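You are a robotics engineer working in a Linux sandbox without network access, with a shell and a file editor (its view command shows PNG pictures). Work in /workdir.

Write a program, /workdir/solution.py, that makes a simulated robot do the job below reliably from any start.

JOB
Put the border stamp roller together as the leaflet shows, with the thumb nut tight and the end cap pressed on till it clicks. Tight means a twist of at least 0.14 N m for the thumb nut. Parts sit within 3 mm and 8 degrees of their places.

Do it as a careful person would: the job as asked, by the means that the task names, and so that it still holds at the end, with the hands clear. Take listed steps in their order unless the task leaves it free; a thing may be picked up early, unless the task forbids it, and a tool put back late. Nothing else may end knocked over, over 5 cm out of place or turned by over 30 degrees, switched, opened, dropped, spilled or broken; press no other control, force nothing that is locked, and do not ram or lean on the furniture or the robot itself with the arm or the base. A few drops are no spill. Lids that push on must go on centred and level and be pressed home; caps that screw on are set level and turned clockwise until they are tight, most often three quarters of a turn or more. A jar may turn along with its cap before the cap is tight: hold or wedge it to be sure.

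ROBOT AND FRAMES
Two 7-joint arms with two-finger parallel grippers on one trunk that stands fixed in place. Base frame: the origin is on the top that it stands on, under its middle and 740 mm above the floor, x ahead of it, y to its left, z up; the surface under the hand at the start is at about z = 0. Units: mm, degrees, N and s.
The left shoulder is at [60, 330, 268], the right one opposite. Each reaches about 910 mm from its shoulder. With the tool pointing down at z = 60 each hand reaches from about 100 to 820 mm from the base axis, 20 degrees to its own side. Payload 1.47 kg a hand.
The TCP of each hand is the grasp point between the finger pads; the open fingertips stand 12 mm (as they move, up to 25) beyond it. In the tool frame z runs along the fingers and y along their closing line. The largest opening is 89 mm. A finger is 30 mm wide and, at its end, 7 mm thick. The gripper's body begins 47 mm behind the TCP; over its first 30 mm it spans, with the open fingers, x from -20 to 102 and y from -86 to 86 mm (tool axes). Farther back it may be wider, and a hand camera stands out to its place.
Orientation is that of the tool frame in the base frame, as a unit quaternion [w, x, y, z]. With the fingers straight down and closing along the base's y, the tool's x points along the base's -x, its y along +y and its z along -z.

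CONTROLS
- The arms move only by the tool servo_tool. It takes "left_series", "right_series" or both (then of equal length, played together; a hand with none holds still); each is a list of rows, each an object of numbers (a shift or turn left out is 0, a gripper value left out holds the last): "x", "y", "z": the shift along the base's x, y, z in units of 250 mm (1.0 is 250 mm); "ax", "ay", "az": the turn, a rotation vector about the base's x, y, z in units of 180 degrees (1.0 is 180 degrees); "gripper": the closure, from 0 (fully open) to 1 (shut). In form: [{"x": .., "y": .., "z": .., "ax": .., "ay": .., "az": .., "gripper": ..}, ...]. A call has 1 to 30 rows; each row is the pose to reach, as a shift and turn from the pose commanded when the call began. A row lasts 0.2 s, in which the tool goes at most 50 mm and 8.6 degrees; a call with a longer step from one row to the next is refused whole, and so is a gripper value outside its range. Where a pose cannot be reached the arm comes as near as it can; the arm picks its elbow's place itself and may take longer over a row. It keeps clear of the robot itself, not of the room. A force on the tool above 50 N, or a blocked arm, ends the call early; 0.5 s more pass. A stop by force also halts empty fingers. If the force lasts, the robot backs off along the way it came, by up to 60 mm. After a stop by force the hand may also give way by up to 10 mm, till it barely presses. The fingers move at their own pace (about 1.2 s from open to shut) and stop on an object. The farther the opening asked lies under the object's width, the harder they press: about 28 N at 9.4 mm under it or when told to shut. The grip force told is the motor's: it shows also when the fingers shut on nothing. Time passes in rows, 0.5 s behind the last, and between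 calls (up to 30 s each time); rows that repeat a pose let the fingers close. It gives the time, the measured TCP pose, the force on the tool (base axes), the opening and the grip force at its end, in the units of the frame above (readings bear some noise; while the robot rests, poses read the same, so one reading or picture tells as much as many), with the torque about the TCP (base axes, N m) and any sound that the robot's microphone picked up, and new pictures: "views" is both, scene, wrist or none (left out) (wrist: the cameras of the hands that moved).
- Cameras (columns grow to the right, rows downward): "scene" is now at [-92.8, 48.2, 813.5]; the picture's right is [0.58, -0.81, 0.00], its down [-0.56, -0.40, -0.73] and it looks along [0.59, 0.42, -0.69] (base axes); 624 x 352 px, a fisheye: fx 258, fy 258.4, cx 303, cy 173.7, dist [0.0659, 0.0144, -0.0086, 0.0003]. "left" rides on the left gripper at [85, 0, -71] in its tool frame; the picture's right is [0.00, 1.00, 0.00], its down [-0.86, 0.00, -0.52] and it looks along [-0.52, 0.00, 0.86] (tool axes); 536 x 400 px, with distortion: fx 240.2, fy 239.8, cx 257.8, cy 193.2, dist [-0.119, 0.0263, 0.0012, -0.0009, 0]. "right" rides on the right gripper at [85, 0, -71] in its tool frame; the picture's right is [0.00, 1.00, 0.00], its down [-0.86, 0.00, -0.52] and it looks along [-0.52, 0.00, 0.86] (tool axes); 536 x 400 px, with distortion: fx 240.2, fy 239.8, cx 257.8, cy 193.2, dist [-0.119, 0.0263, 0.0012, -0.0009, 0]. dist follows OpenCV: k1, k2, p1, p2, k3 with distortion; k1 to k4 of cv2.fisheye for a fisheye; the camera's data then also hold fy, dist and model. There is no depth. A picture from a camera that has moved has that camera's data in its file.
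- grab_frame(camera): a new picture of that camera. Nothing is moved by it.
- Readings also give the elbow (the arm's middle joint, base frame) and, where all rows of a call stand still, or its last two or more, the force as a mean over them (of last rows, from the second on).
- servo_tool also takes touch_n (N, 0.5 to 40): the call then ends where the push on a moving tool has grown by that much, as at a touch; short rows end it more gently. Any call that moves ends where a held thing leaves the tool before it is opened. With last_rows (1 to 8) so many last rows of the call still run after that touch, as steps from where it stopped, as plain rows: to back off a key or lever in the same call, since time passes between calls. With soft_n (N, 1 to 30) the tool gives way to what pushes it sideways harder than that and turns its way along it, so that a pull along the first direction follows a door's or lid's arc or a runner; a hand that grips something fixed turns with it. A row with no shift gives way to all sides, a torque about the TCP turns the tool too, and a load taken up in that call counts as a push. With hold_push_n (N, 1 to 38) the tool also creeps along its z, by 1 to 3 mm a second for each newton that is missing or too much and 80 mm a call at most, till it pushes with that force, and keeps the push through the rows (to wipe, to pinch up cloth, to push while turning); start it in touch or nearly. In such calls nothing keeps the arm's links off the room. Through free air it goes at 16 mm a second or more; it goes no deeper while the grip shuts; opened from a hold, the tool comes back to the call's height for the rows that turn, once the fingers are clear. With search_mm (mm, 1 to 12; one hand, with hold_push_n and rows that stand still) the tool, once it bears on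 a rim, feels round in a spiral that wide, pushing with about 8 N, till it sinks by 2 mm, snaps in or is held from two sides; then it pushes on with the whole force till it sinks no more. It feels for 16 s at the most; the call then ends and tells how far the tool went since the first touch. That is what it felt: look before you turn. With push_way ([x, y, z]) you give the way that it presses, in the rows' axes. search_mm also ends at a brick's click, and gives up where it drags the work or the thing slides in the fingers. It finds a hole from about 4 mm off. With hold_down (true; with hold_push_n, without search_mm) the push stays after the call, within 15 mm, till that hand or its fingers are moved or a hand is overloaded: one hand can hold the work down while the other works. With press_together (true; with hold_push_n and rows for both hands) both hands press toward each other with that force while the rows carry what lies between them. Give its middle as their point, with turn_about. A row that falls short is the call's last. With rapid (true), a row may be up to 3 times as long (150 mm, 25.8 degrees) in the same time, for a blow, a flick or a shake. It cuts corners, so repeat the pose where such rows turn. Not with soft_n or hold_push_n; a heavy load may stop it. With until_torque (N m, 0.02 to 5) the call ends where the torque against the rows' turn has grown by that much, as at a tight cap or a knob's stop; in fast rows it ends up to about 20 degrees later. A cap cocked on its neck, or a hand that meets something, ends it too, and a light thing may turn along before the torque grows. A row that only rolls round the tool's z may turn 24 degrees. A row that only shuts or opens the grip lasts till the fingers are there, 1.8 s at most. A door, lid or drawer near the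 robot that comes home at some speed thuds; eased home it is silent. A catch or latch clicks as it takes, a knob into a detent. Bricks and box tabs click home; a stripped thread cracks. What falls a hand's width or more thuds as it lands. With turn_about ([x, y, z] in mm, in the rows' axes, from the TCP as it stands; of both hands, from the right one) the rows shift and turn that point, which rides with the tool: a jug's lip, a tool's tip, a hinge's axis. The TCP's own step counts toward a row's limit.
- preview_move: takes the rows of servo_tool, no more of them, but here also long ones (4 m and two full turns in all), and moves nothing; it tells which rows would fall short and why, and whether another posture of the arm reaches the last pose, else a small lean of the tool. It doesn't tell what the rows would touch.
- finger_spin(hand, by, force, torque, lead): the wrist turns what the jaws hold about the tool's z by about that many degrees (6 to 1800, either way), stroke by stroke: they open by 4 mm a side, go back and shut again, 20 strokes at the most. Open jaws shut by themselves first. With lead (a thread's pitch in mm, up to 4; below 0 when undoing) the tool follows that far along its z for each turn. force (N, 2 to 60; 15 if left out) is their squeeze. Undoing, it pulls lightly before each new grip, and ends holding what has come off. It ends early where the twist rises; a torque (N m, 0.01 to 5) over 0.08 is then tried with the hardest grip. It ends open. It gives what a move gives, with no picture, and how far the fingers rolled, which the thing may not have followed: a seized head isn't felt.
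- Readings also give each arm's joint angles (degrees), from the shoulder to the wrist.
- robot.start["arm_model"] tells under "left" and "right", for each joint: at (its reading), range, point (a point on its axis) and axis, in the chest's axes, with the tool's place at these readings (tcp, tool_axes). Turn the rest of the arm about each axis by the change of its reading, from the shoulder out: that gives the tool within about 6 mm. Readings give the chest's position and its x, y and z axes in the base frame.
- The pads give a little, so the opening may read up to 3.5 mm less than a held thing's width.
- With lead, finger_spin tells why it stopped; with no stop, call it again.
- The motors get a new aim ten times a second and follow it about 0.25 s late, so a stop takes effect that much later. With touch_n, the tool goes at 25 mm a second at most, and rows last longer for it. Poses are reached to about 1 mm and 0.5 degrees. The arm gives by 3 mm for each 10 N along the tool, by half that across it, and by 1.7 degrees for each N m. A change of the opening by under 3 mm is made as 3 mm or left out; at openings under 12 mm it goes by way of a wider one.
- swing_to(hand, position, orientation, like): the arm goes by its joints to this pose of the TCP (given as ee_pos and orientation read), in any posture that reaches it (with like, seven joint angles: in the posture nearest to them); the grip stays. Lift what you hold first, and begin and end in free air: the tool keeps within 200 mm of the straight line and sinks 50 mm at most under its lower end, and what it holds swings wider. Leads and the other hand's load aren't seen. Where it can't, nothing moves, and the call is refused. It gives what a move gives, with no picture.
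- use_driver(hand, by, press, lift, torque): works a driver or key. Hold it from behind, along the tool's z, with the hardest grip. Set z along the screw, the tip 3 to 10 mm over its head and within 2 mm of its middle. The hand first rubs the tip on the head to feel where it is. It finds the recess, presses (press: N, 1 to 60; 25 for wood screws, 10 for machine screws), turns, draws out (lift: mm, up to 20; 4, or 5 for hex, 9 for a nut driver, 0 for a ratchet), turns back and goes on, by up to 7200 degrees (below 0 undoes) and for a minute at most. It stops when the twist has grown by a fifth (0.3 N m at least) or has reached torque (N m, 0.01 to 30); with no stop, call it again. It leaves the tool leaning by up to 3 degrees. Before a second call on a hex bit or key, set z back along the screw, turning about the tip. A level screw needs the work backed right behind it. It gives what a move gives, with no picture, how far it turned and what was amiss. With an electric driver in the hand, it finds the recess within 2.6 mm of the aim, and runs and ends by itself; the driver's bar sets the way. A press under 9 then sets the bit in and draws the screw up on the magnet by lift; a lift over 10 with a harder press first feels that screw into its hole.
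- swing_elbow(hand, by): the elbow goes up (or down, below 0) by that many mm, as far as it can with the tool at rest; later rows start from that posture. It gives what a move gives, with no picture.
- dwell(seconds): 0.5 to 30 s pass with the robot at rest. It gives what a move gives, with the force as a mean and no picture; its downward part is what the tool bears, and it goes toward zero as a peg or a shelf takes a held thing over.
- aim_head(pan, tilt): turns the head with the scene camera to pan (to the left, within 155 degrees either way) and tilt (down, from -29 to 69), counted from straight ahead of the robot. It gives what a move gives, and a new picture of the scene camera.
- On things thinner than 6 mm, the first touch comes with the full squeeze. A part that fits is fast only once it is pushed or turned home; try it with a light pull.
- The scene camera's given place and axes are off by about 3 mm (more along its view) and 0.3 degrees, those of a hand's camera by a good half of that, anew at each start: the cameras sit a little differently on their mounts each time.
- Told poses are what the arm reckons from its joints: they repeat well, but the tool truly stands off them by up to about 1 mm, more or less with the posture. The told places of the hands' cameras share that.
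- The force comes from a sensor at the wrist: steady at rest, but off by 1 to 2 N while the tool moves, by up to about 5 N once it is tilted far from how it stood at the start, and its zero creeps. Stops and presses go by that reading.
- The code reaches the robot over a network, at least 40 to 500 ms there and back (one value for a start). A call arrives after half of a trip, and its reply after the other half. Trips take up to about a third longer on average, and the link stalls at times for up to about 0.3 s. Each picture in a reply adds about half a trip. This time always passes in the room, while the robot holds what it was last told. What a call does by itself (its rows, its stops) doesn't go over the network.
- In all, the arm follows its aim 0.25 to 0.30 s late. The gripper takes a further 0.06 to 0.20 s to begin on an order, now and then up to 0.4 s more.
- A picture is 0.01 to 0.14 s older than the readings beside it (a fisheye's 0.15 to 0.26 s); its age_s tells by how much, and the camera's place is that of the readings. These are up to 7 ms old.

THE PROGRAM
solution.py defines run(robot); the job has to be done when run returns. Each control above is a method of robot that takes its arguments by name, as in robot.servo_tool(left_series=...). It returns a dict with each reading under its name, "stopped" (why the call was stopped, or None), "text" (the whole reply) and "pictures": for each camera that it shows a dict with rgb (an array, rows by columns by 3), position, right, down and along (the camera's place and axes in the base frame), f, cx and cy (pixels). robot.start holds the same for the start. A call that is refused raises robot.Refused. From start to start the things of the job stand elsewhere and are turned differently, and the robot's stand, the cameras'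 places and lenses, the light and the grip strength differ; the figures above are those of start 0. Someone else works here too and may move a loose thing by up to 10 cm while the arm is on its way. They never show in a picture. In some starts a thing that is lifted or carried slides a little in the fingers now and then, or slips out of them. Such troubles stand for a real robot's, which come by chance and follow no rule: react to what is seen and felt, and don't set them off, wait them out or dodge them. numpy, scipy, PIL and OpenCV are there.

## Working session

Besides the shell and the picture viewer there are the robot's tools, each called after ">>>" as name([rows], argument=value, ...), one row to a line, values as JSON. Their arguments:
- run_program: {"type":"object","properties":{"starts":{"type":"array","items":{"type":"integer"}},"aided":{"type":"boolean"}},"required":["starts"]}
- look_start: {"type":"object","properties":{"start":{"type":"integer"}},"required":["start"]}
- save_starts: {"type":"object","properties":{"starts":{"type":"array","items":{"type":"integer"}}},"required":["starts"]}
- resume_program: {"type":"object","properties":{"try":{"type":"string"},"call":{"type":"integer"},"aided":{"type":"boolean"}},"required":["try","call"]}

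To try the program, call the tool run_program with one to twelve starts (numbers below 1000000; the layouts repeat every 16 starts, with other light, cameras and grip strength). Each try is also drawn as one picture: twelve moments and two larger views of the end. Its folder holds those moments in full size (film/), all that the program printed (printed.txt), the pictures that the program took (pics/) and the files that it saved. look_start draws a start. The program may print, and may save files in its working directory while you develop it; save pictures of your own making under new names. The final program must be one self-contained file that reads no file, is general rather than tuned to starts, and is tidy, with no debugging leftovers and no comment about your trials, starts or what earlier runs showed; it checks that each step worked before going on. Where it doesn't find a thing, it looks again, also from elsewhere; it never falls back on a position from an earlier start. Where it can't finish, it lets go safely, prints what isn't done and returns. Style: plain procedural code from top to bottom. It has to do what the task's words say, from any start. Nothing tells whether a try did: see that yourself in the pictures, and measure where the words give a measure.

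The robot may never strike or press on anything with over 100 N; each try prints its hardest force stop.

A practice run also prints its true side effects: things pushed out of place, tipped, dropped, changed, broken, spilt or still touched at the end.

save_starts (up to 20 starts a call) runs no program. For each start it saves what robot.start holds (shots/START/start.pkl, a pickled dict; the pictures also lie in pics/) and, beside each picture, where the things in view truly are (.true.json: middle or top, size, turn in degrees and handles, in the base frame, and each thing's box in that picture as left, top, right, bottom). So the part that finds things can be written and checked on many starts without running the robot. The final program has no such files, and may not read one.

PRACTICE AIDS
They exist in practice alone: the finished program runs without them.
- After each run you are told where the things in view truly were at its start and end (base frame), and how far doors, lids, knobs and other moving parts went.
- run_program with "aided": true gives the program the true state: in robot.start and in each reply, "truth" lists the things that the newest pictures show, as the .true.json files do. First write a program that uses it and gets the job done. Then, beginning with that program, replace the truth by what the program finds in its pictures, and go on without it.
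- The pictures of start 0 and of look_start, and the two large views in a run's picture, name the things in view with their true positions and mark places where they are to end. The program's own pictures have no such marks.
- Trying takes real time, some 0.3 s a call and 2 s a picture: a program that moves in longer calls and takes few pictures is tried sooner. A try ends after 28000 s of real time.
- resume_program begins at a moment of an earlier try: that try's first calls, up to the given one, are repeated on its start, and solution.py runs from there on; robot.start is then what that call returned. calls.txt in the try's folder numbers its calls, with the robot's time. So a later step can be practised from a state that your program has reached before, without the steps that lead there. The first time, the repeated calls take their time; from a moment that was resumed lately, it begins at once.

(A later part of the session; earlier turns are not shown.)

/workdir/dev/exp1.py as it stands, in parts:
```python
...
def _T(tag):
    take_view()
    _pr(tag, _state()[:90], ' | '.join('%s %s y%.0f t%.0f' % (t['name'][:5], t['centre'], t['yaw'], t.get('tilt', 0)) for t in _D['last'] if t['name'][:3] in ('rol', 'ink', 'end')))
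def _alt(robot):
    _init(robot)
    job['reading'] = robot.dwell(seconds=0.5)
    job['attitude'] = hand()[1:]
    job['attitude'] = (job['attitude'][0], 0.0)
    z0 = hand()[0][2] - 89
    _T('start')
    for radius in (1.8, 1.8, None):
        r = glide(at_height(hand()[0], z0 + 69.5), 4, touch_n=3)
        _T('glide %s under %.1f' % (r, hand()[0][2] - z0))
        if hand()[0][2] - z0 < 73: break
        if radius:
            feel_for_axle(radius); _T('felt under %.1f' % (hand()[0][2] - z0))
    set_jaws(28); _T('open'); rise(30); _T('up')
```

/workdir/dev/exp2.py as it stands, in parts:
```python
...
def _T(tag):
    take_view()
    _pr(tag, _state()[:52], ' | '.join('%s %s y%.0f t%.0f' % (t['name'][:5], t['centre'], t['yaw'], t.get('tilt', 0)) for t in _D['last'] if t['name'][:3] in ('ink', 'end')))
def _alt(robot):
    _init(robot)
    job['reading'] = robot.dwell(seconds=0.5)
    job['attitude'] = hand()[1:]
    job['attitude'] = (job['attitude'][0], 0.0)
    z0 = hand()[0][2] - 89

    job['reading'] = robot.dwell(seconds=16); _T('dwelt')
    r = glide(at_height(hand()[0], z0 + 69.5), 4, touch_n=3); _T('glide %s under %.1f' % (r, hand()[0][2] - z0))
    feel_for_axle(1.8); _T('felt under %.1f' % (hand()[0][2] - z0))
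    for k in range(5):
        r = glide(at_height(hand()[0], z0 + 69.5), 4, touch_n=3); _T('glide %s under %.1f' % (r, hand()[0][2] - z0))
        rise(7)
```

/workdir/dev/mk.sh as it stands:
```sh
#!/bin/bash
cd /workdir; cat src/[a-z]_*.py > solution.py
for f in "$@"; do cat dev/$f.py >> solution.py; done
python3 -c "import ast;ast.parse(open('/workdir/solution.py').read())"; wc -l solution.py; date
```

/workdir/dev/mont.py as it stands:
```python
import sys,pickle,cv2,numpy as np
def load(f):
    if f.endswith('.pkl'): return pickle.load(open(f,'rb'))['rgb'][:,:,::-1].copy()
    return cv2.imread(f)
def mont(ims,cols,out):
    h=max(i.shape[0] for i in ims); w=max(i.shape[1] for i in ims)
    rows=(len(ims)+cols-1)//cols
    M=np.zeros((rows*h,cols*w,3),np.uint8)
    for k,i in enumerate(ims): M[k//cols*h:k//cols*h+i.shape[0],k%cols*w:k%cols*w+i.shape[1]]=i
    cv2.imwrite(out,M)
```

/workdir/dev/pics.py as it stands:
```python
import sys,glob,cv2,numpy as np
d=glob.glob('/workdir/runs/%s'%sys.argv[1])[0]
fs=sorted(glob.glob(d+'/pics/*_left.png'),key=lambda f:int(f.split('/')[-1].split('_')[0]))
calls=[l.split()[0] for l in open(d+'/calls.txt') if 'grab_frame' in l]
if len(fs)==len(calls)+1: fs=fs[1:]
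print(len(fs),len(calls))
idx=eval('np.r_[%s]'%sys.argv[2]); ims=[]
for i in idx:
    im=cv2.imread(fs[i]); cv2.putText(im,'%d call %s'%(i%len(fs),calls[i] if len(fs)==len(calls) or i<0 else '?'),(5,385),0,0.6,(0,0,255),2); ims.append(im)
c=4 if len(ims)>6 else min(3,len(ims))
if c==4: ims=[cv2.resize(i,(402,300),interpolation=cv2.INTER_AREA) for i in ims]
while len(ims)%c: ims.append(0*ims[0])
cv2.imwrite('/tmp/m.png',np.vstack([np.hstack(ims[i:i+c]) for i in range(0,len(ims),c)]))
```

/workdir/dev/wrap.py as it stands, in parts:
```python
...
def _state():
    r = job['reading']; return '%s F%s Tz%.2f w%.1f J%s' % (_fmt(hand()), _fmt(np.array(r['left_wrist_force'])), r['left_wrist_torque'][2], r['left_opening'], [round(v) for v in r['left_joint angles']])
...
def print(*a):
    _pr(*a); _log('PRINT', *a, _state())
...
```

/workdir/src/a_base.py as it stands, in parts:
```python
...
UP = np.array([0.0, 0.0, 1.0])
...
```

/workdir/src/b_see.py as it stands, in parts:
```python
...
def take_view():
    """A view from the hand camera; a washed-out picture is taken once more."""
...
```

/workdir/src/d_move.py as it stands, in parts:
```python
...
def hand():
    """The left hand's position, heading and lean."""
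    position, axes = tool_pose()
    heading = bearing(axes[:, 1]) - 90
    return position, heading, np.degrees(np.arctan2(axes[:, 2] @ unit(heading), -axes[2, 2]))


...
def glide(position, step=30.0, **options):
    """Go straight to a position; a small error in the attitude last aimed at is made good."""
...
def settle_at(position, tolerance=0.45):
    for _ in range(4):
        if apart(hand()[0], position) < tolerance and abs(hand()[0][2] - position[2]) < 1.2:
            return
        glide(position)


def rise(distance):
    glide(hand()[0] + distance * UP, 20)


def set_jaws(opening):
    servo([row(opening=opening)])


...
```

>>> resume_program(try="026_start2010", call=334, aided=true)

```text
start 2010: the program ran to its end; ended at 428 s after 22 calls; force stops 0; side effects: roller cap is still touched; picture: runs/029_start2010/film.png
truly, at the start (base frame, mm): roller frame middle [319.0, 169.0, 40.0], turned -94.0 degrees; green stamp wheel middle [440.0, 224.0, 7.0], turned -146.0 degrees; spacer middle [208.0, -85.0, 5.0], turned 82.0 degrees; yellow stamp wheel middle [285.0, 383.0, 7.0], turned 64.0 degrees; spacer middle [437.0, -77.0, 15.0], turned 75.0 degrees; blue stamp wheel middle [224.0, 53.0, 7.0], turned 7.0 degrees; ink roller middle [404.0, -136.0, 31.0], turned 31.0 degrees; thumb nut middle [396.0, 128.0, 9.0], turned 159.0 degrees; end cap middle [481.0, 25.0, 9.0], turned -86.0 degrees; leaflet middle [631.0, 130.0, 133.0], turned -90.0 degrees; project board middle [337.0, -350.0, 6.0], turned -90.0 degrees; peg board middle [359.0, -37.0, 18.0], turned -90.0 degrees; leaflet middle [631.0, -470.0, 133.0], turned -90.0 degrees
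truly, at the end (base frame, mm): roller frame middle [322.0, 170.0, 40.0], turned -97.0 degrees; green stamp wheel middle [310.0, 82.0, 13.0], turned -165.0 degrees; yellow stamp wheel middle [311.0, 81.0, 37.0], turned 5.0 degrees; blue stamp wheel middle [311.0, 81.0, 61.0], turned -65.0 degrees; ink roller middle [316.0, 122.0, 37.0], turned 39.0 degrees; thumb nut middle [311.0, 81.0, 77.0], turned 154.0 degrees; end cap middle [315.0, 122.0, 86.0], turned -96.0 degrees; peg board middle [359.0, -37.0, 18.0], turned -90.0 degrees; leaflet middle [631.0, 130.0, 133.0], turned -90.0 degrees; project board middle [337.0, -350.0, 6.0], turned -90.0 degrees
dwelt ([315.3 122.3 115.6] 83.68 0.33) F[0.2 0.1 0.0] Tz0. ink r [316.0, 121.0, 37.0] y39 t0 | end c [315.0, 122.0, 97.0] y-96 t0
glide True under 79.2 ([315.6 122.0 105.9] 83.68 -0.02) F[0.4 0.0 0.1] Tz0 ink r [316.0, 121.0, 37.0] y39 t0 | end c [315.0, 122.0, 88.0] y-96 t0
felt under 78.2 ([315.8 122.4 104.9] 83.68 0.06) F[0.6 0.0 0.2] Tz0. ink r [316.0, 122.0, 37.0] y39 t0 | end c [315.0, 122.0, 86.0] y-96 t0
glide True under 70.8 ([315.6 122.0 97.5] 83.68 -0.22) F[0.3 0.1 0.7] Tz0. ink r [316.0, 122.0, 37.0] y39 t0 | end c [316.0, 122.0, 79.0] y-96 t1
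glide True under 70.8 ([315.4 121.9 97.5] 83.68 0.25) F[0.4 0.0 0.8] Tz0.0 ink r [316.0, 122.0, 37.0] y39 t0 | end c [315.0, 122.0, 79.0] y-96 t0
glide True under 70.7 ([315.9 121.9 97.4] 83.68 -0.11) F[0.0 0.1 1.0] Tz0. ink r [316.0, 122.0, 37.0] y39 t0 | end c [316.0, 122.0, 79.0] y-96 t1
glide True under 70.7 ([315.6 122.2 97.4] 83.68 0.17) F[0.4 -0.2 0.5] Tz0. ink r [316.0, 122.0, 37.0] y39 t0 | end c [316.0, 122.0, 79.0] y-96 t0
glide True under 71.0 ([315.7 122.3 97.7] 83.68 -0.22) F[-0.1 0.0 0.8] Tz0 ink r [316.0, 122.0, 37.0] y39 t0 | end c [316.0, 122.0, 79.0] y-96 t1
```

```bash
cd /workdir && python3 - <<'E'
s=open('dev/exp1.py').read()
s=s.replace("_state()[:90]","_state()[:60]").replace("('rol', 'ink', 'end')","('rol', 'ink')")
s=s.replace("    set_jaws(28); _T('open'); rise(30); _T('up')\n",'''    rise(30); glide(np.array([240, 170, 127.0])); glide(np.array([240, 170, 27.5])); set_jaws(40); rise(100)
    glide(np.array([310, 121.3, 127.0])); settle_at(np.array([310, 121.3, 115.0])); glide(np.array([310, 121.3, 75.0]), 4, touch_n=4)
    set_jaws(16); _T('gripped')
    for k in range(4):
        glide(hand()[0] + 4 * UP, 4); _T('up')
    glide(hand()[0] + 30 * UP, 4); _T('up')
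    glide(hand()[0] + 40 * UP, 4); _T('up')
''').replace("_T('start')","take_view()").replace("_T('felt under %.1f' % (hand()[0][2] - z0))","take_view()")
open('dev/exp2.py','w').write(s)
E
dev/mk.sh wrap exp2
```

```text
1638 solution.py
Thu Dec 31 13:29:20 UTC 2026
```

>>> resume_program(try="026_start2010", call=334, aided=true)

```text
start 2010: the program ran to its end; ended at 434 s after 39 calls; force stops 0; side effects: roller ink is still touched; picture: runs/030_start2010/film.png
truly, at the start (base frame, mm): roller frame middle [319.0, 169.0, 40.0], turned -94.0 degrees; green stamp wheel middle [440.0, 224.0, 7.0], turned -146.0 degrees; spacer middle [208.0, -85.0, 5.0], turned 82.0 degrees; yellow stamp wheel middle [285.0, 383.0, 7.0], turned 64.0 degrees; spacer middle [437.0, -77.0, 15.0], turned 75.0 degrees; blue stamp wheel middle [224.0, 53.0, 7.0], turned 7.0 degrees; ink roller middle [404.0, -136.0, 31.0], turned 31.0 degrees; thumb nut middle [396.0, 128.0, 9.0], turned 159.0 degrees; end cap middle [481.0, 25.0, 9.0], turned -86.0 degrees; leaflet middle [631.0, 130.0, 133.0], turned -90.0 degrees; project board middle [337.0, -350.0, 6.0], turned -90.0 degrees; peg board middle [359.0, -37.0, 18.0], turned -90.0 degrees; leaflet middle [631.0, -470.0, 133.0], turned -90.0 degrees
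truly, at the end (base frame, mm): roller frame middle [319.0, 168.0, 40.0], turned -101.0 degrees; green stamp wheel middle [301.0, 81.0, 13.0], turned -170.0 degrees; yellow stamp wheel middle [302.0, 81.0, 37.0], turned 1.0 degrees; blue stamp wheel middle [301.0, 81.0, 61.0], turned -69.0 degrees; ink roller middle [310.0, 122.0, 123.0], turned 38.0 degrees; thumb nut middle [301.0, 81.0, 77.0], turned 150.0 degrees; end cap middle [240.0, 170.0, 9.0], turned -95.0 degrees; peg board middle [359.0, -37.0, 18.0], turned -90.0 degrees; leaflet middle [631.0, 130.0, 133.0], turned -90.0 degrees; project board middle [337.0, -350.0, 6.0], turned -90.0 degrees
glide True under 79.3 ([315.4 122.3 106.0] 83.68 -0.02) F[0.2 -0.4 0.3] Tz-0.01 w1 rolle [321.0, 169.0, 40.0] y-97 t0 | ink r [315.0, 122.0, 37.0] y39 t0
glide True under 78.5 ([315.9 122.0 105.2] 83.68 -0.02) F[-0.1 0.0 0.0] Tz-0.01 w1 rolle [321.0, 169.0, 40.0] y-97 t0 | ink r [315.0, 122.0, 37.0] y39 t0
glide True under 70.6 ([315.7 122.3 97.3] 83.51 -0.07) F[0.3 -0.3 0.9] Tz0.00 w18. rolle [322.0, 169.0, 40.0] y-98 t0 | ink r [315.0, 122.0, 37.0] y38 t0
gripped ([309.8 121.3 75.0] 83.51 0.18) F[0.4 0.0 0.0] Tz0.00 w26.8  rolle [320.0, 169.0, 40.0] y-101 t0 | ink r [310.0, 122.0, 37.0] y38 t0
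up ([309.8 121.3 79.3] 84.16 0.31) F[0.5 0.0 -0.3] Tz0.00 w26.8 rolle [319.0, 169.0, 40.0] y-101 t0 | ink r [310.0, 122.0, 41.0] y39 t1
up ([309.8 121.4 82.7] 83.68 -0.09) F[0.2 0.0 -0.3] Tz0.00 w26. rolle [319.0, 169.0, 40.0] y-101 t0 | ink r [310.0, 122.0, 45.0] y38 t0
up ([309.6 121.5 86.9] 83.68 0.10) F[0.0 -0.1 -0.4] Tz0.00 w26. rolle [319.0, 169.0, 40.0] y-101 t0 | ink r [310.0, 122.0, 49.0] y38 t0
up ([309.6 121.1 90.4] 83.68 -0.01) F[0.2 0.6 -0.3] Tz-0.01 w26 rolle [319.0, 169.0, 40.0] y-101 t0 | ink r [310.0, 121.0, 53.0] y38 t0
up ([309.6 121.3 121.0] 83.68 -0.09) F[0.8 0.4 -0.3] Tz-0.01 w2 rolle [319.0, 168.0, 40.0] y-101 t0 | ink r [310.0, 121.0, 83.0] y38 t0
up ([309.7 121.7 161.5] 83.68 -0.09) F[0.4 -0.2 -0.2] Tz0.00 w2 rolle [319.0, 168.0, 40.0] y-101 t0 | ink r [310.0, 122.0, 123.0] y38 t0
```

```bash
cd /workdir && tail -16 runs/027_start2010/calls.txt; tail -39 runs/030_start2010/calls.txt | head -13; python3 - <<'E'
s=open('dev/exp2.py').read()
i=s.index("    take_view()\n    for radius"); j=s.index("    rise(30); glide")
open('dev/exp2.py','w').write(s[:i]+"    _T('start')\n"+s[j:])
E
dev/mk.sh wrap exp2
```

```text
333 389.5 s servo_tool
334 389.6 s grab_frame
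335 390.8 s dwell
336 390.9 s grab_frame
337 391.1 s grab_frame
338 392.7 s servo_tool
339 392.8 s grab_frame
340 398.4 s servo_tool
341 398.5 s grab_frame
342 400.1 s servo_tool
343 400.2 s grab_frame
344 400.4 s grab_frame
345 401.8 s servo_tool
346 401.9 s grab_frame
347 403.0 s servo_tool
348 403.1 s grab_frame
335 390.8 s dwell
336 390.9 s grab_frame
337 392.5 s servo_tool
338 392.6 s grab_frame
339 398.2 s servo_tool
340 398.3 s grab_frame
341 399.4 s servo_tool
342 399.6 s grab_frame
343 405.1 s servo_tool
344 405.2 s grab_frame
345 406.8 s servo_tool
346 406.9 s grab_frame
347 408.1 s servo_tool
1632 solution.py
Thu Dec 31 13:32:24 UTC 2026
```

>>> resume_program(try="027_start2010", call=344, aided=true)

```text
start 2010: the program ran to its end; ended at 426 s after 25 calls; force stops 0; side effects: none; picture: runs/031_start2010/film.png
truly, at the start (base frame, mm): roller frame middle [319.0, 169.0, 40.0], turned -94.0 degrees; green stamp wheel middle [440.0, 224.0, 7.0], turned -146.0 degrees; spacer middle [208.0, -85.0, 5.0], turned 82.0 degrees; yellow stamp wheel middle [285.0, 383.0, 7.0], turned 64.0 degrees; spacer middle [437.0, -77.0, 15.0], turned 75.0 degrees; blue stamp wheel middle [224.0, 53.0, 7.0], turned 7.0 degrees; ink roller middle [404.0, -136.0, 31.0], turned 31.0 degrees; thumb nut middle [396.0, 128.0, 9.0], turned 159.0 degrees; end cap middle [481.0, 25.0, 9.0], turned -86.0 degrees; leaflet middle [631.0, 130.0, 133.0], turned -90.0 degrees; project board middle [337.0, -350.0, 6.0], turned -90.0 degrees; peg board middle [359.0, -37.0, 18.0], turned -90.0 degrees; leaflet middle [631.0, -470.0, 133.0], turned -90.0 degrees
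truly, at the end (base frame, mm): roller frame middle [322.0, 165.0, 103.0], turned -97.0 degrees; green stamp wheel middle [311.0, 74.0, 91.0], turned -149.0 degrees; yellow stamp wheel middle [311.0, 78.0, 114.0], turned 18.0 degrees; blue stamp wheel middle [311.0, 81.0, 138.0], turned -68.0 degrees; ink roller middle [310.0, 117.0, 108.0], turned 39.0 degrees; thumb nut middle [311.0, 84.0, 154.0], turned 154.0 degrees; end cap middle [241.0, 169.0, 9.0], turned -96.0 degrees; peg board middle [359.0, -37.0, 18.0], turned -90.0 degrees; leaflet middle [631.0, 130.0, 133.0], turned -90.0 degrees; project board middle [337.0, -350.0, 6.0], turned -90.0 degrees
start ([315.6 122.4 97.4] 83.68 -0.22) F[-0.3 0.0 0.4] Tz0.01 w18. rolle [321.0, 170.0, 40.0] y-97 t0 | ink r [310.0, 121.0, 37.0] y40 t0
gripped ([310.2 121.2 74.4] 83.68 -0.24) F[0.3 -0.4 0.7] Tz0.03 w26. rolle [322.0, 170.0, 40.0] y-98 t0 | ink r [310.0, 122.0, 37.0] y39 t0
up ([309.6 120.7 77.0] 83.84 -0.24) F[0.1 0.3 -3.9] Tz0.03 w26. rolle [322.0, 169.0, 41.0] y-98 t1 | ink r [310.0, 121.0, 39.0] y39 t1
up ([309.7 120.7 81.1] 83.68 0.07) F[0.9 0.4 -4.2] Tz-0.02 w26. rolle [322.0, 169.0, 42.0] y-98 t2 | ink r [310.0, 121.0, 40.0] y39 t2
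up ([309.5 120.6 85.5] 83.35 0.33) F[0.1 -0.1 -3.7] Tz0.04 w26. rolle [322.0, 168.0, 43.0] y-98 t4 | ink r [310.0, 120.0, 42.0] y38 t4
up ([310.0 121.3 89.0] 83.68 -0.26) F[0.2 0.4 -4.4] Tz0.05 w26. rolle [322.0, 167.0, 43.0] y-98 t6 | ink r [310.0, 119.0, 45.0] y39 t6
up ([309.8 120.4 119.6] 83.84 -0.07) F[0.3 -0.5 -3.9] Tz0.07 w2 rolle [323.0, 166.0, 69.0] y-98 t7 | ink r [310.0, 117.0, 72.0] y38 t7
up ([310.5 121.1 159.9] 83.84 0.32) F[1.0 0.5 -4.0] Tz-0.08 w26 rolle [323.0, 165.0, 103.0] y-98 t9 | ink r [310.0, 117.0, 108.0] y38 t9
```

```bash
cd /workdir && tail -n +48 runs/026_start2003/calls.txt | awk '{printf "%s:%s:%s ", $1,$2,substr($4,1,5)}' | cut -c1-1500; python3 dev/pics.py 026_start2003 12:20
```

```text
48:65.2:previ 49:66.4:servo 50:67.0:previ 51:68.5:servo 52:69.0:grab_ 53:69.7:previ 54:71.3:servo 55:71.8:grab_ 56:72.6:previ 57:73.8:servo 58:74.2:previ 59:75.8:servo 60:76.3:grab_ 61:77.0:previ 62:78.5:servo 63:79.0:grab_ 64:79.8:previ 65:81.0:servo 66:81.5:previ 67:83.3:servo 68:83.7:grab_ 69:84.4:previ 70:85.9:servo 71:86.4:grab_ 72:87.2:previ 73:88.5:servo 74:89.0:previ 75:90.5:servo 76:90.9:grab_ 77:91.6:previ 78:93.1:servo 79:93.5:grab_ 80:94.3:previ 81:95.6:servo 82:96.2:previ 83:97.7:servo 84:98.2:grab_ 85:98.9:previ 86:100.5:servo 87:101.0:grab_ 88:101.8:previ 89:103.0:servo 90:103.5:previ 91:105.1:servo 92:105.6:grab_ 93:106.4:previ 94:108.0:servo 95:108.4:grab_ 96:109.3:previ 97:110.4:servo 98:110.9:previ 99:112.5:servo 100:112.9:grab_ 101:113.6:previ 102:115.2:servo 103:115.6:grab_ 104:116.5:previ 105:117.7:servo 106:118.2:previ 107:119.8:servo 108:120.3:grab_ 109:121.2:previ 110:122.8:servo 111:123.2:grab_ 112:124.1:previ 113:125.2:servo 114:125.7:previ 115:127.4:servo 116:127.9:grab_ 117:128.6:previ 118:130.2:servo 119:130.6:grab_ 120:131.4:previ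 121:132.6:servo 122:133.1:previ 123:134.7:servo 124:135.1:grab_ 125:135.8:previ 126:137.4:servo 127:137.8:grab_ 128:138.8:previ 129:139.9:servo 130:140.5:previ 131:142.1:servo 132:142.5:grab_ 133:143.2:previ 134:144.8:servo 135:145.2:grab_ 136:147.4:servo 
36 36
```

View /tmp/m.png

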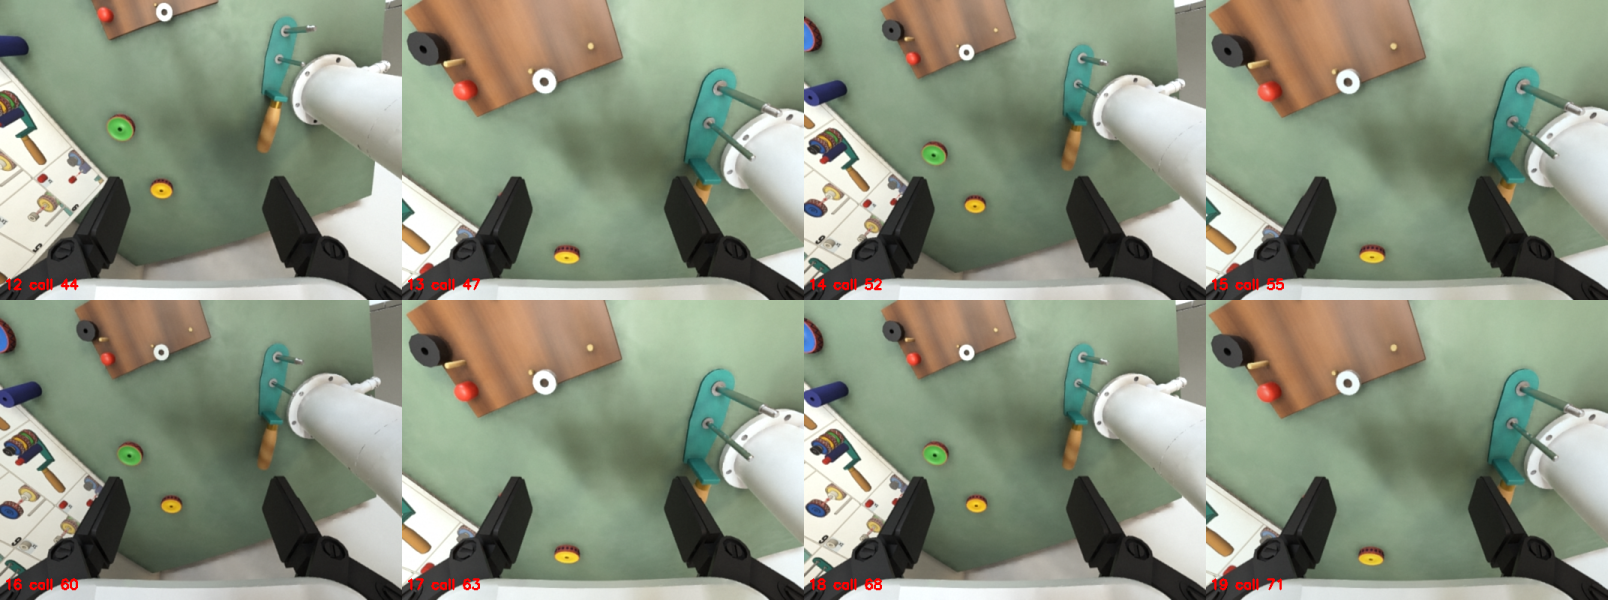

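```bash
cd /workdir && python3 - <<'E'
import glob,pickle,numpy as np
n=0
for d in sorted(glob.glob('runs/0*')):
    fs=sorted(glob.glob(d+'/v*.pkl'))
    if len(fs)<50: continue
    T=pickle.load(open(fs[-1],'rb')).get('truth') or []
    fr=[t for t in T if 'frame' in t['name']]
    if not fr: continue
    fr=fr[0]; u=np.array([np.cos(np.radians(fr['yaw'])),np.sin(np.radians(fr['yaw']))]); c=np.array(fr['centre'][:2])
    e={t['name'][:5]:np.linalg.norm(c+u*(47.5 if t['name'][:3] in('ink','end') else 89)-t['centre'][:2]) for t in T if t['name'][:3] in('ink','end','gre','yel','blu','thu','spa')}
    n+=1
    if max(e.values())>2.2: print(d,{k:round(v,1) for k,v in e.items() if v>2.2})
print(n)
E
python3 dev/pics.py 026_start2003 0,4,5,10,11,12; sed -n 28,48p runs/026_start2003/calls.txt | awk '{printf "%s:%s:%s ", $1,$2,substr($4,1,5)}'
```

```text
runs/017_start1 {'space': np.float64(107.7), 'yello': np.float64(88.2), 'blue ': np.float64(198.7), 'ink r': np.float64(183.9), 'thumb': np.float64(107.0), 'end c': np.float64(140.9)}
runs/017_start13 {'ink r': np.float64(72.8), 'end c': np.float64(124.0)}
runs/017_start3 {'space': np.float64(102.6), 'yello': np.float64(260.8), 'blue ': np.float64(269.9), 'ink r': np.float64(256.0), 'thumb': np.float64(139.1), 'end c': np.float64(136.3)}
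runs/019_start78 {'space': np.float64(325.3), 'blue ': np.float64(267.0), 'ink r': np.float64(324.7), 'thumb': np.float64(359.4), 'end c': np.float64(186.4)}
runs/024_start3 {'ink r': np.float64(254.4), 'end c': np.float64(152.3)}
runs/024_start72 {'ink r': np.float64(342.1), 'end c': np.float64(282.1)}
runs/024_start73 {'ink r': np.float64(394.3), 'end c': np.float64(330.8)}
runs/024_start74 {'ink r': np.float64(260.4), 'end c': np.float64(175.4)}
runs/024_start77 {'ink r': np.float64(378.5), 'end c': np.float64(119.8)}
36
36 36
28:42.3:servo 29:42.7:grab_ 30:43.4:previ 31:48.6:servo 32:50.2:servo 33:50.6:grab_ 34:51.3:previ 35:53.5:servo 36:53.9:grab_ 37:54.7:previ 38:56.6:servo 39:57.0:grab_ 40:58.0:previ 41:59.2:servo 42:59.7:previ 43:61.1:servo 44:61.5:grab_ 45:62.2:previ 46:64.0:servo 47:64.4:grab_ 48:65.2:previ 
```

View /tmp/m.png

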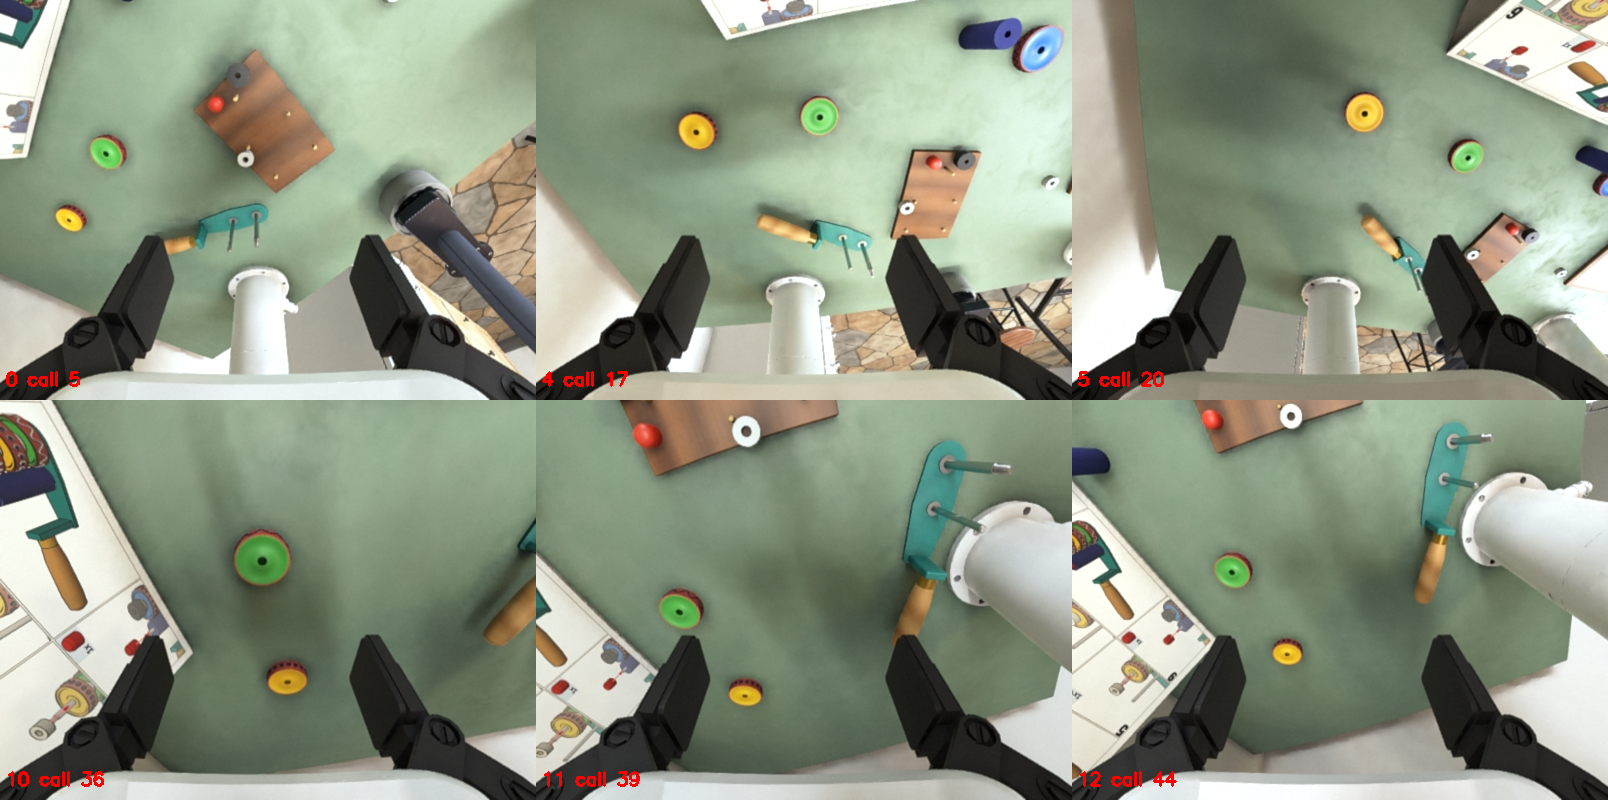

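```bash
cd /workdir && python3 dev/pics.py 026_start2006 18:34
```

```text
141 141
```

View /tmp/m.png

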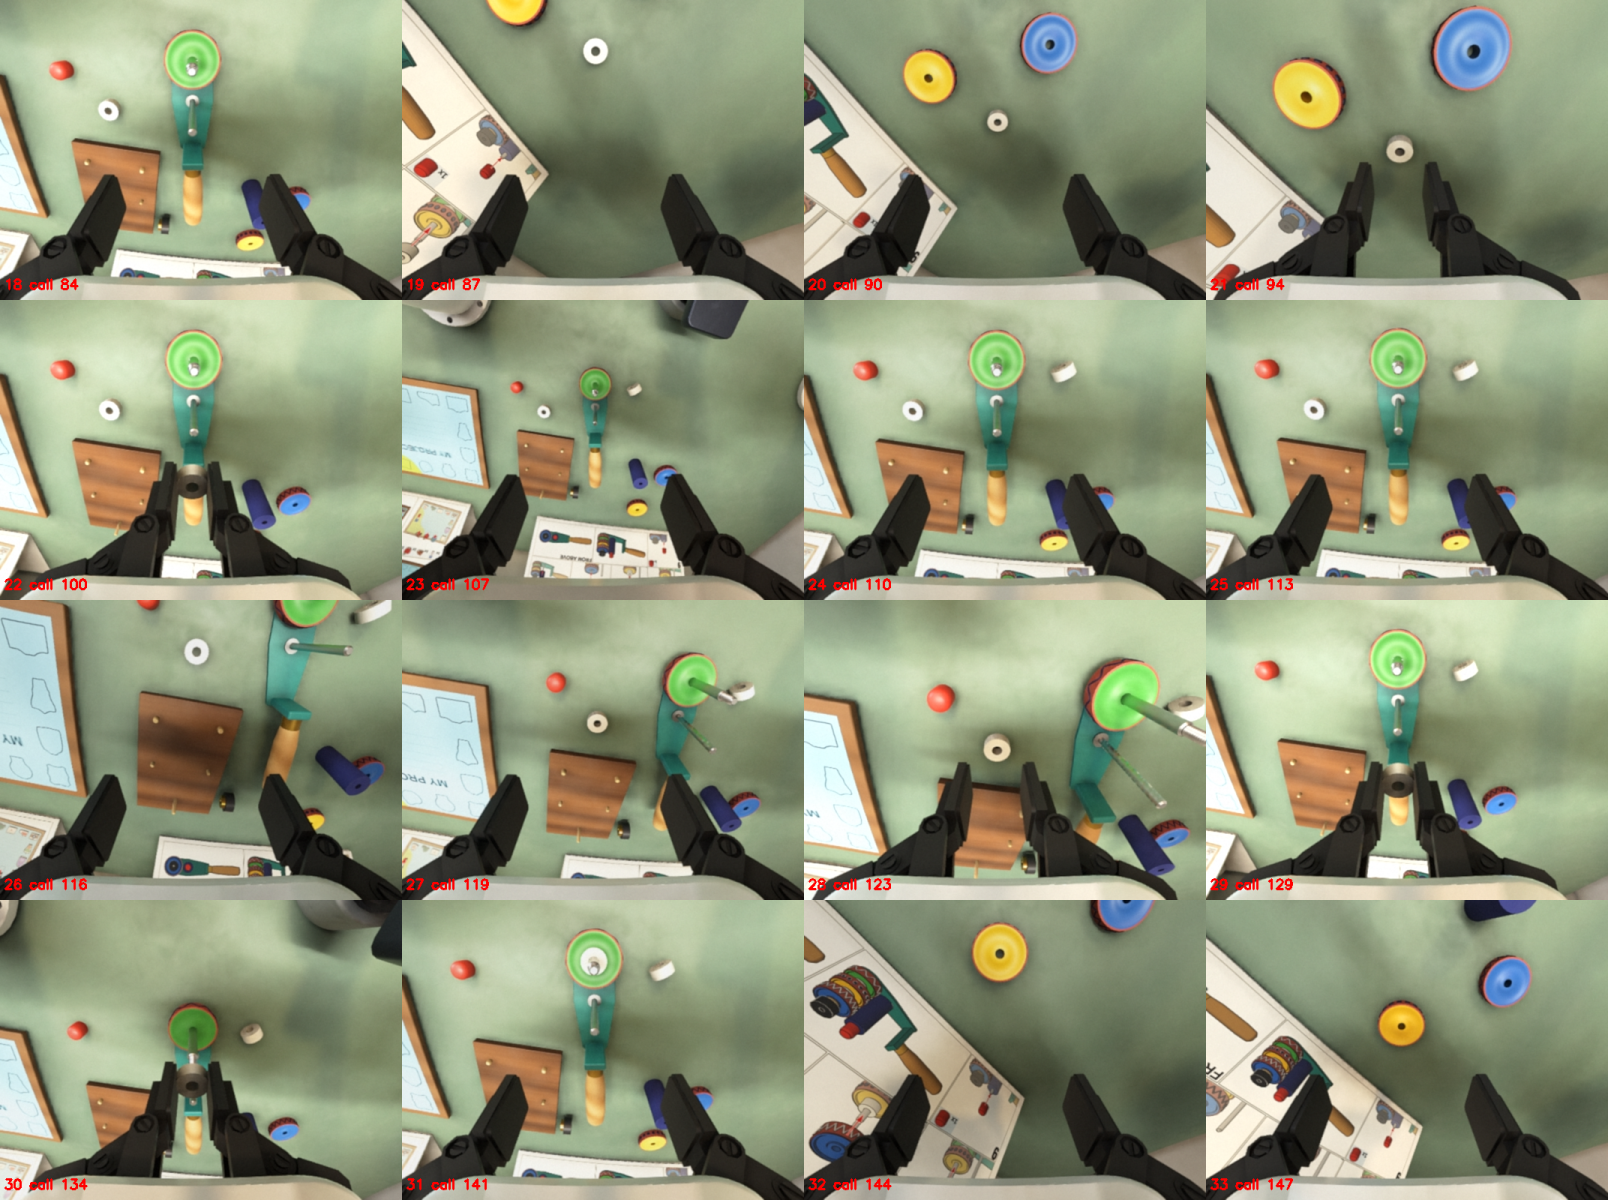

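```bash
cd /workdir && python3 dev/pics.py 026_start2006 38:98:3
```

```text
141 141
```

View /tmp/m.png

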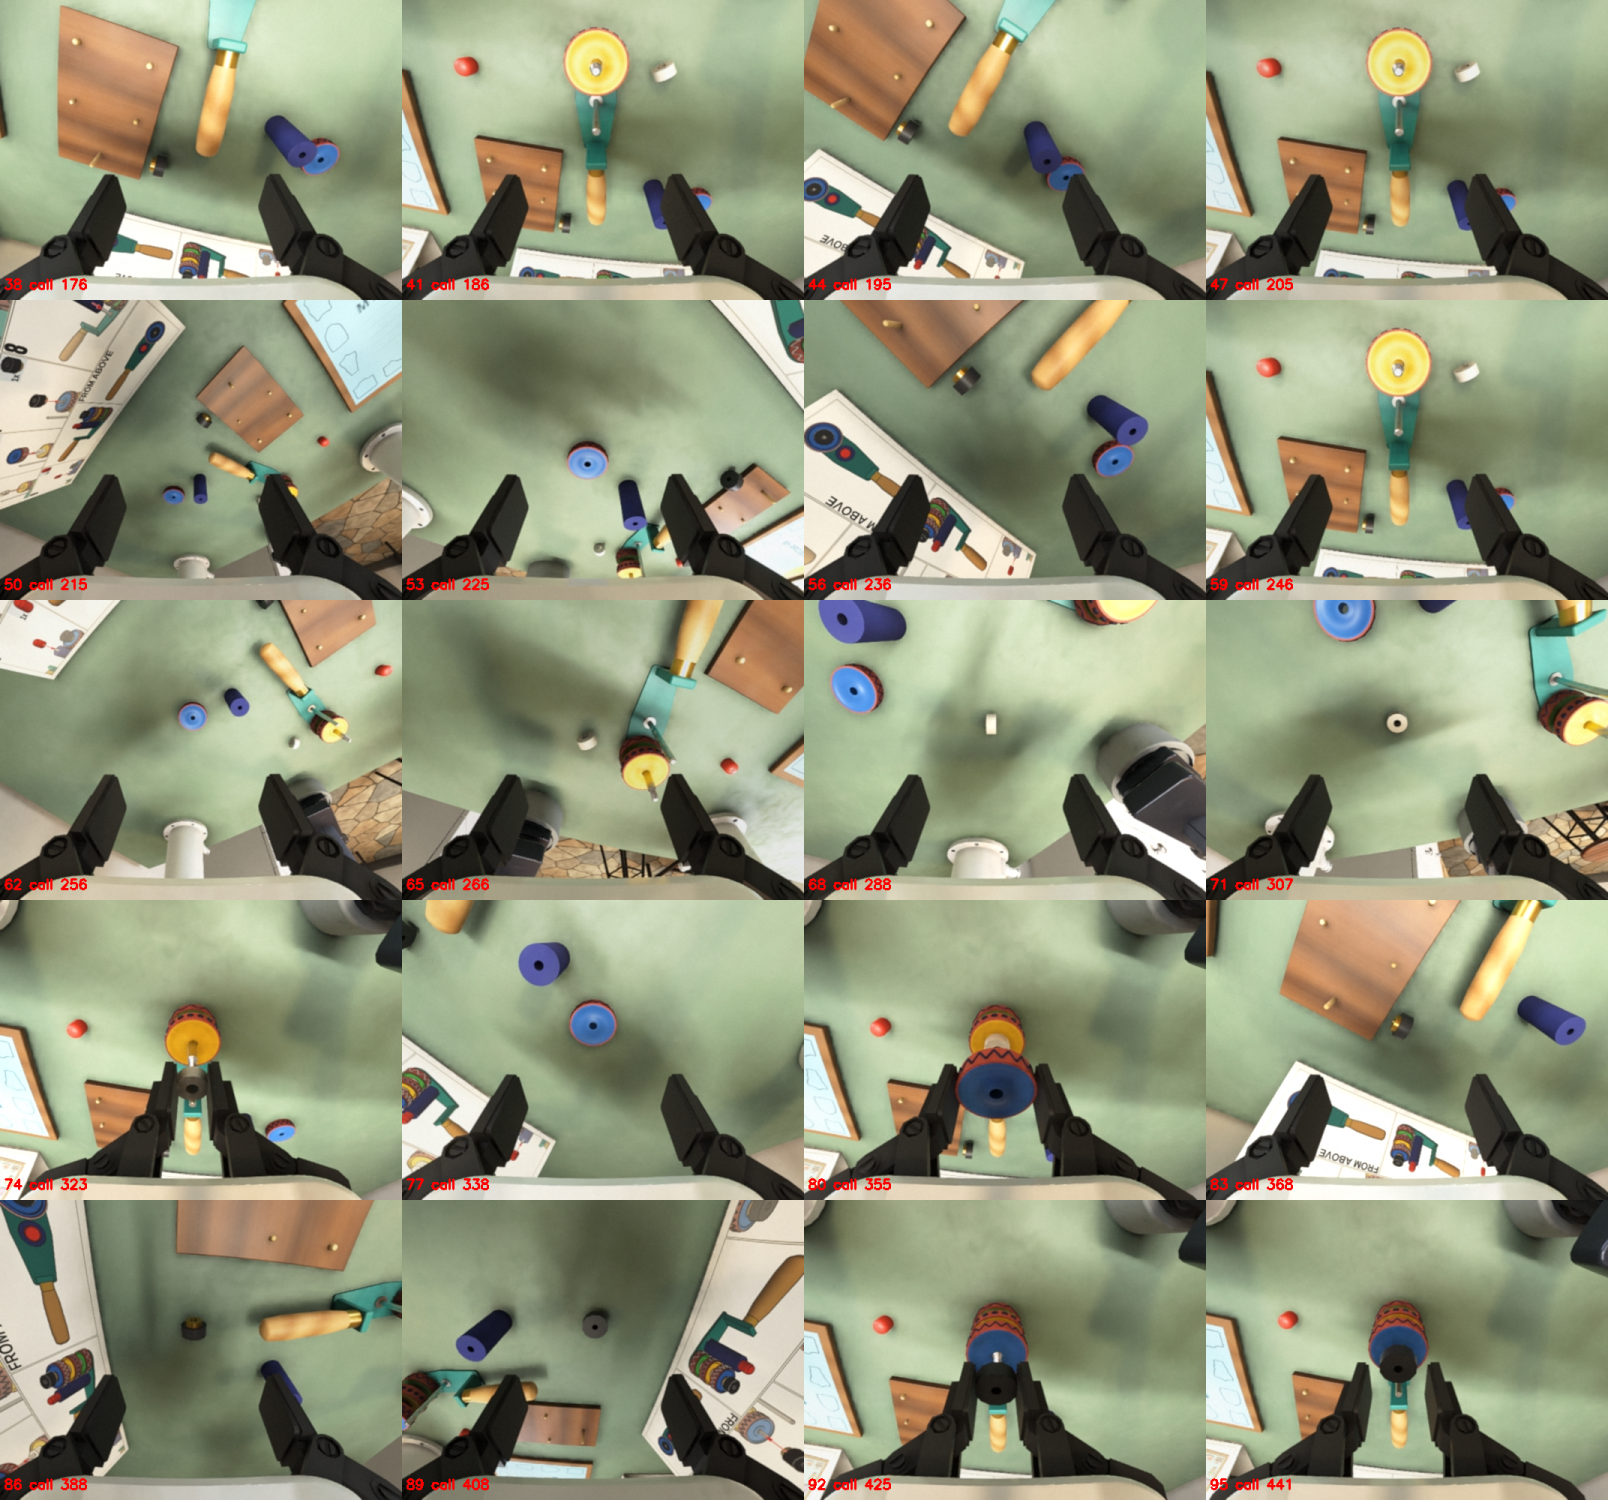

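```bash
cd /workdir && cat dev/off.py | head -40; ls runs/026_start2006/pics | head -4; cat runs/026_start2006/pics/$(ls runs/026_start2006/pics | grep json | head -1) | tr -d ' \n' | cut -c1-600
```

```text
import glob,pickle,sys,time,numpy as np
np.set_printoptions(precision=2, suppress=True, linewidth=200)
for f in sorted(glob.glob('/workdir/src/[a-z]_*.py')): exec(compile(open(f).read(),f,'exec'))
if 'tool_pose' not in globals():
    def tool_pose(): r=job['reading']; return np.array(r['left_ee_pos'],float),Rotation.from_quat(r['left_orientation'],scalar_first=True).as_matrix()
def frame_at(place, heading): return at_height(place, 0.0), turn(heading * UP)
def reset(): job.update({'table tones':[],'mount':np.zeros(6),'mounted':[]})
def vw(f):
    d=pickle.load(open(f,'rb')); job['reading']=d['state']; v=make_view(d,d['state']['left_opening']); v['truth']=d['truth']; v['rgb']=d['rgb']; return v
runs=sorted(glob.glob('/workdir/runs/009_*')+glob.glob('/workdir/runs/010_*'),key=lambda r:int(r.split('start')[1])%16)
TN={'green wheel':'green','yellow wheel':'yellow','blue wheel':'blue','spacer':'spacer','thumb nut':'thumb','ink roller':'ink','end cap':'end','frame':'frame'}
PAL=np.array([(120,170,120),(0,200,0),(0,230,230),(60,140,200),(90,110,160),(0,0,220),(110,20,20),(255,120,0),(240,220,160),(140,140,0),(255,255,255),(20,20,20),(255,0,255),(90,90,90)],np.uint8)
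from mont import mont
def V(run,n):
    f=glob.glob('/workdir/runs/%s/v%03d.pkl'%(run,n))[0]
    d=pickle.load(open(f,'rb')); d['rgb']=cv2.imdecode(d['png'],1); job['reading']=d['state']; job.update(d['job'])
    v=make_view(d,d['state']['left_opening']); v['truth']=d['truth']; v['rgb']=d['rgb']; v['bgr']=d['rgb'][...,::-1].copy(); v['state']=d['state']; return v
def crop(v,p,r=60,s=3,img=None,shapes=(),pose=None):
    u=project(v,np.array(p,float)); img=v['bgr'] if img is None else img
    M=np.array([[s,0,(r-u[0])*s],[0,s,(r-u[1])*s]]); o=cv2.warpAffine(img,M,(2*r*s,2*r*s),flags=cv2.INTER_CUBIC if img is v['bgr'] else cv2.INTER_NEAREST)
    for sh in shapes:
        pts,_=outline(v,pose,sh[1],60)
        for q in (project(v,to_base(pose,pts))-u+r)*s: cv2.circle(o,tuple(int(round(c)) for c in q),1,(0,0,255),-1)
    return o
def T(v,name): return [t for t in v['truth'] if TN[name] in t['name']]
import re,os
def pairs(pat='01[36]_*'):
    out=[]
    for r in sorted(glob.glob('/workdir/runs/'+pat)):
        st={}
        for f in sorted(glob.glob(r+'/v*.pkl')):
            d=pickle.load(open(f,'rb')); st[int(f[-7:-4])]=(np.array(d['state']['left_ee_pos']),np.array(d['right']),d['truth'],d['job'])
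        for n in st:
            if n+1 not in st: continue
            (p,a,_,j),(q,b,tr,_)=st[n],st[n+1]
            if not(40<apart(p,q)<80 and a@b>0.999 and q[2]<175 and j['mount'].any() and not j['held']): continue
            c=[(apart(t['centre'],q),nm,t) for t in tr for nm in PARTS if TN[nm] in t['name']]
            if c and min(c,key=lambda e:e[0])[0]<(95 if apart(kept_off(q*1.0+0),SHOULDER)<240 or apart(q,(0,0))<195 else 15):
                _,nm,t=min(c,key=lambda e:e[0]); out.append((os.path.basename(r),n,nm,t))
    return out
000_left.json
000_left.png
000_right.json
000_right.png
{"position":[292.8,102.3,420.0],"right":[0.0032,1.0,-0.0004],"down":[0.8536,-0.0025,0.521],"along":[0.521,-0.0021,-0.8536],"f":240.2,"cx":257.8,"cy":193.2,"fy":239.8,"dist":[-0.119,0.0263,0.0012,-0.0009,0],"model":"radial","age_s":0.023}
```

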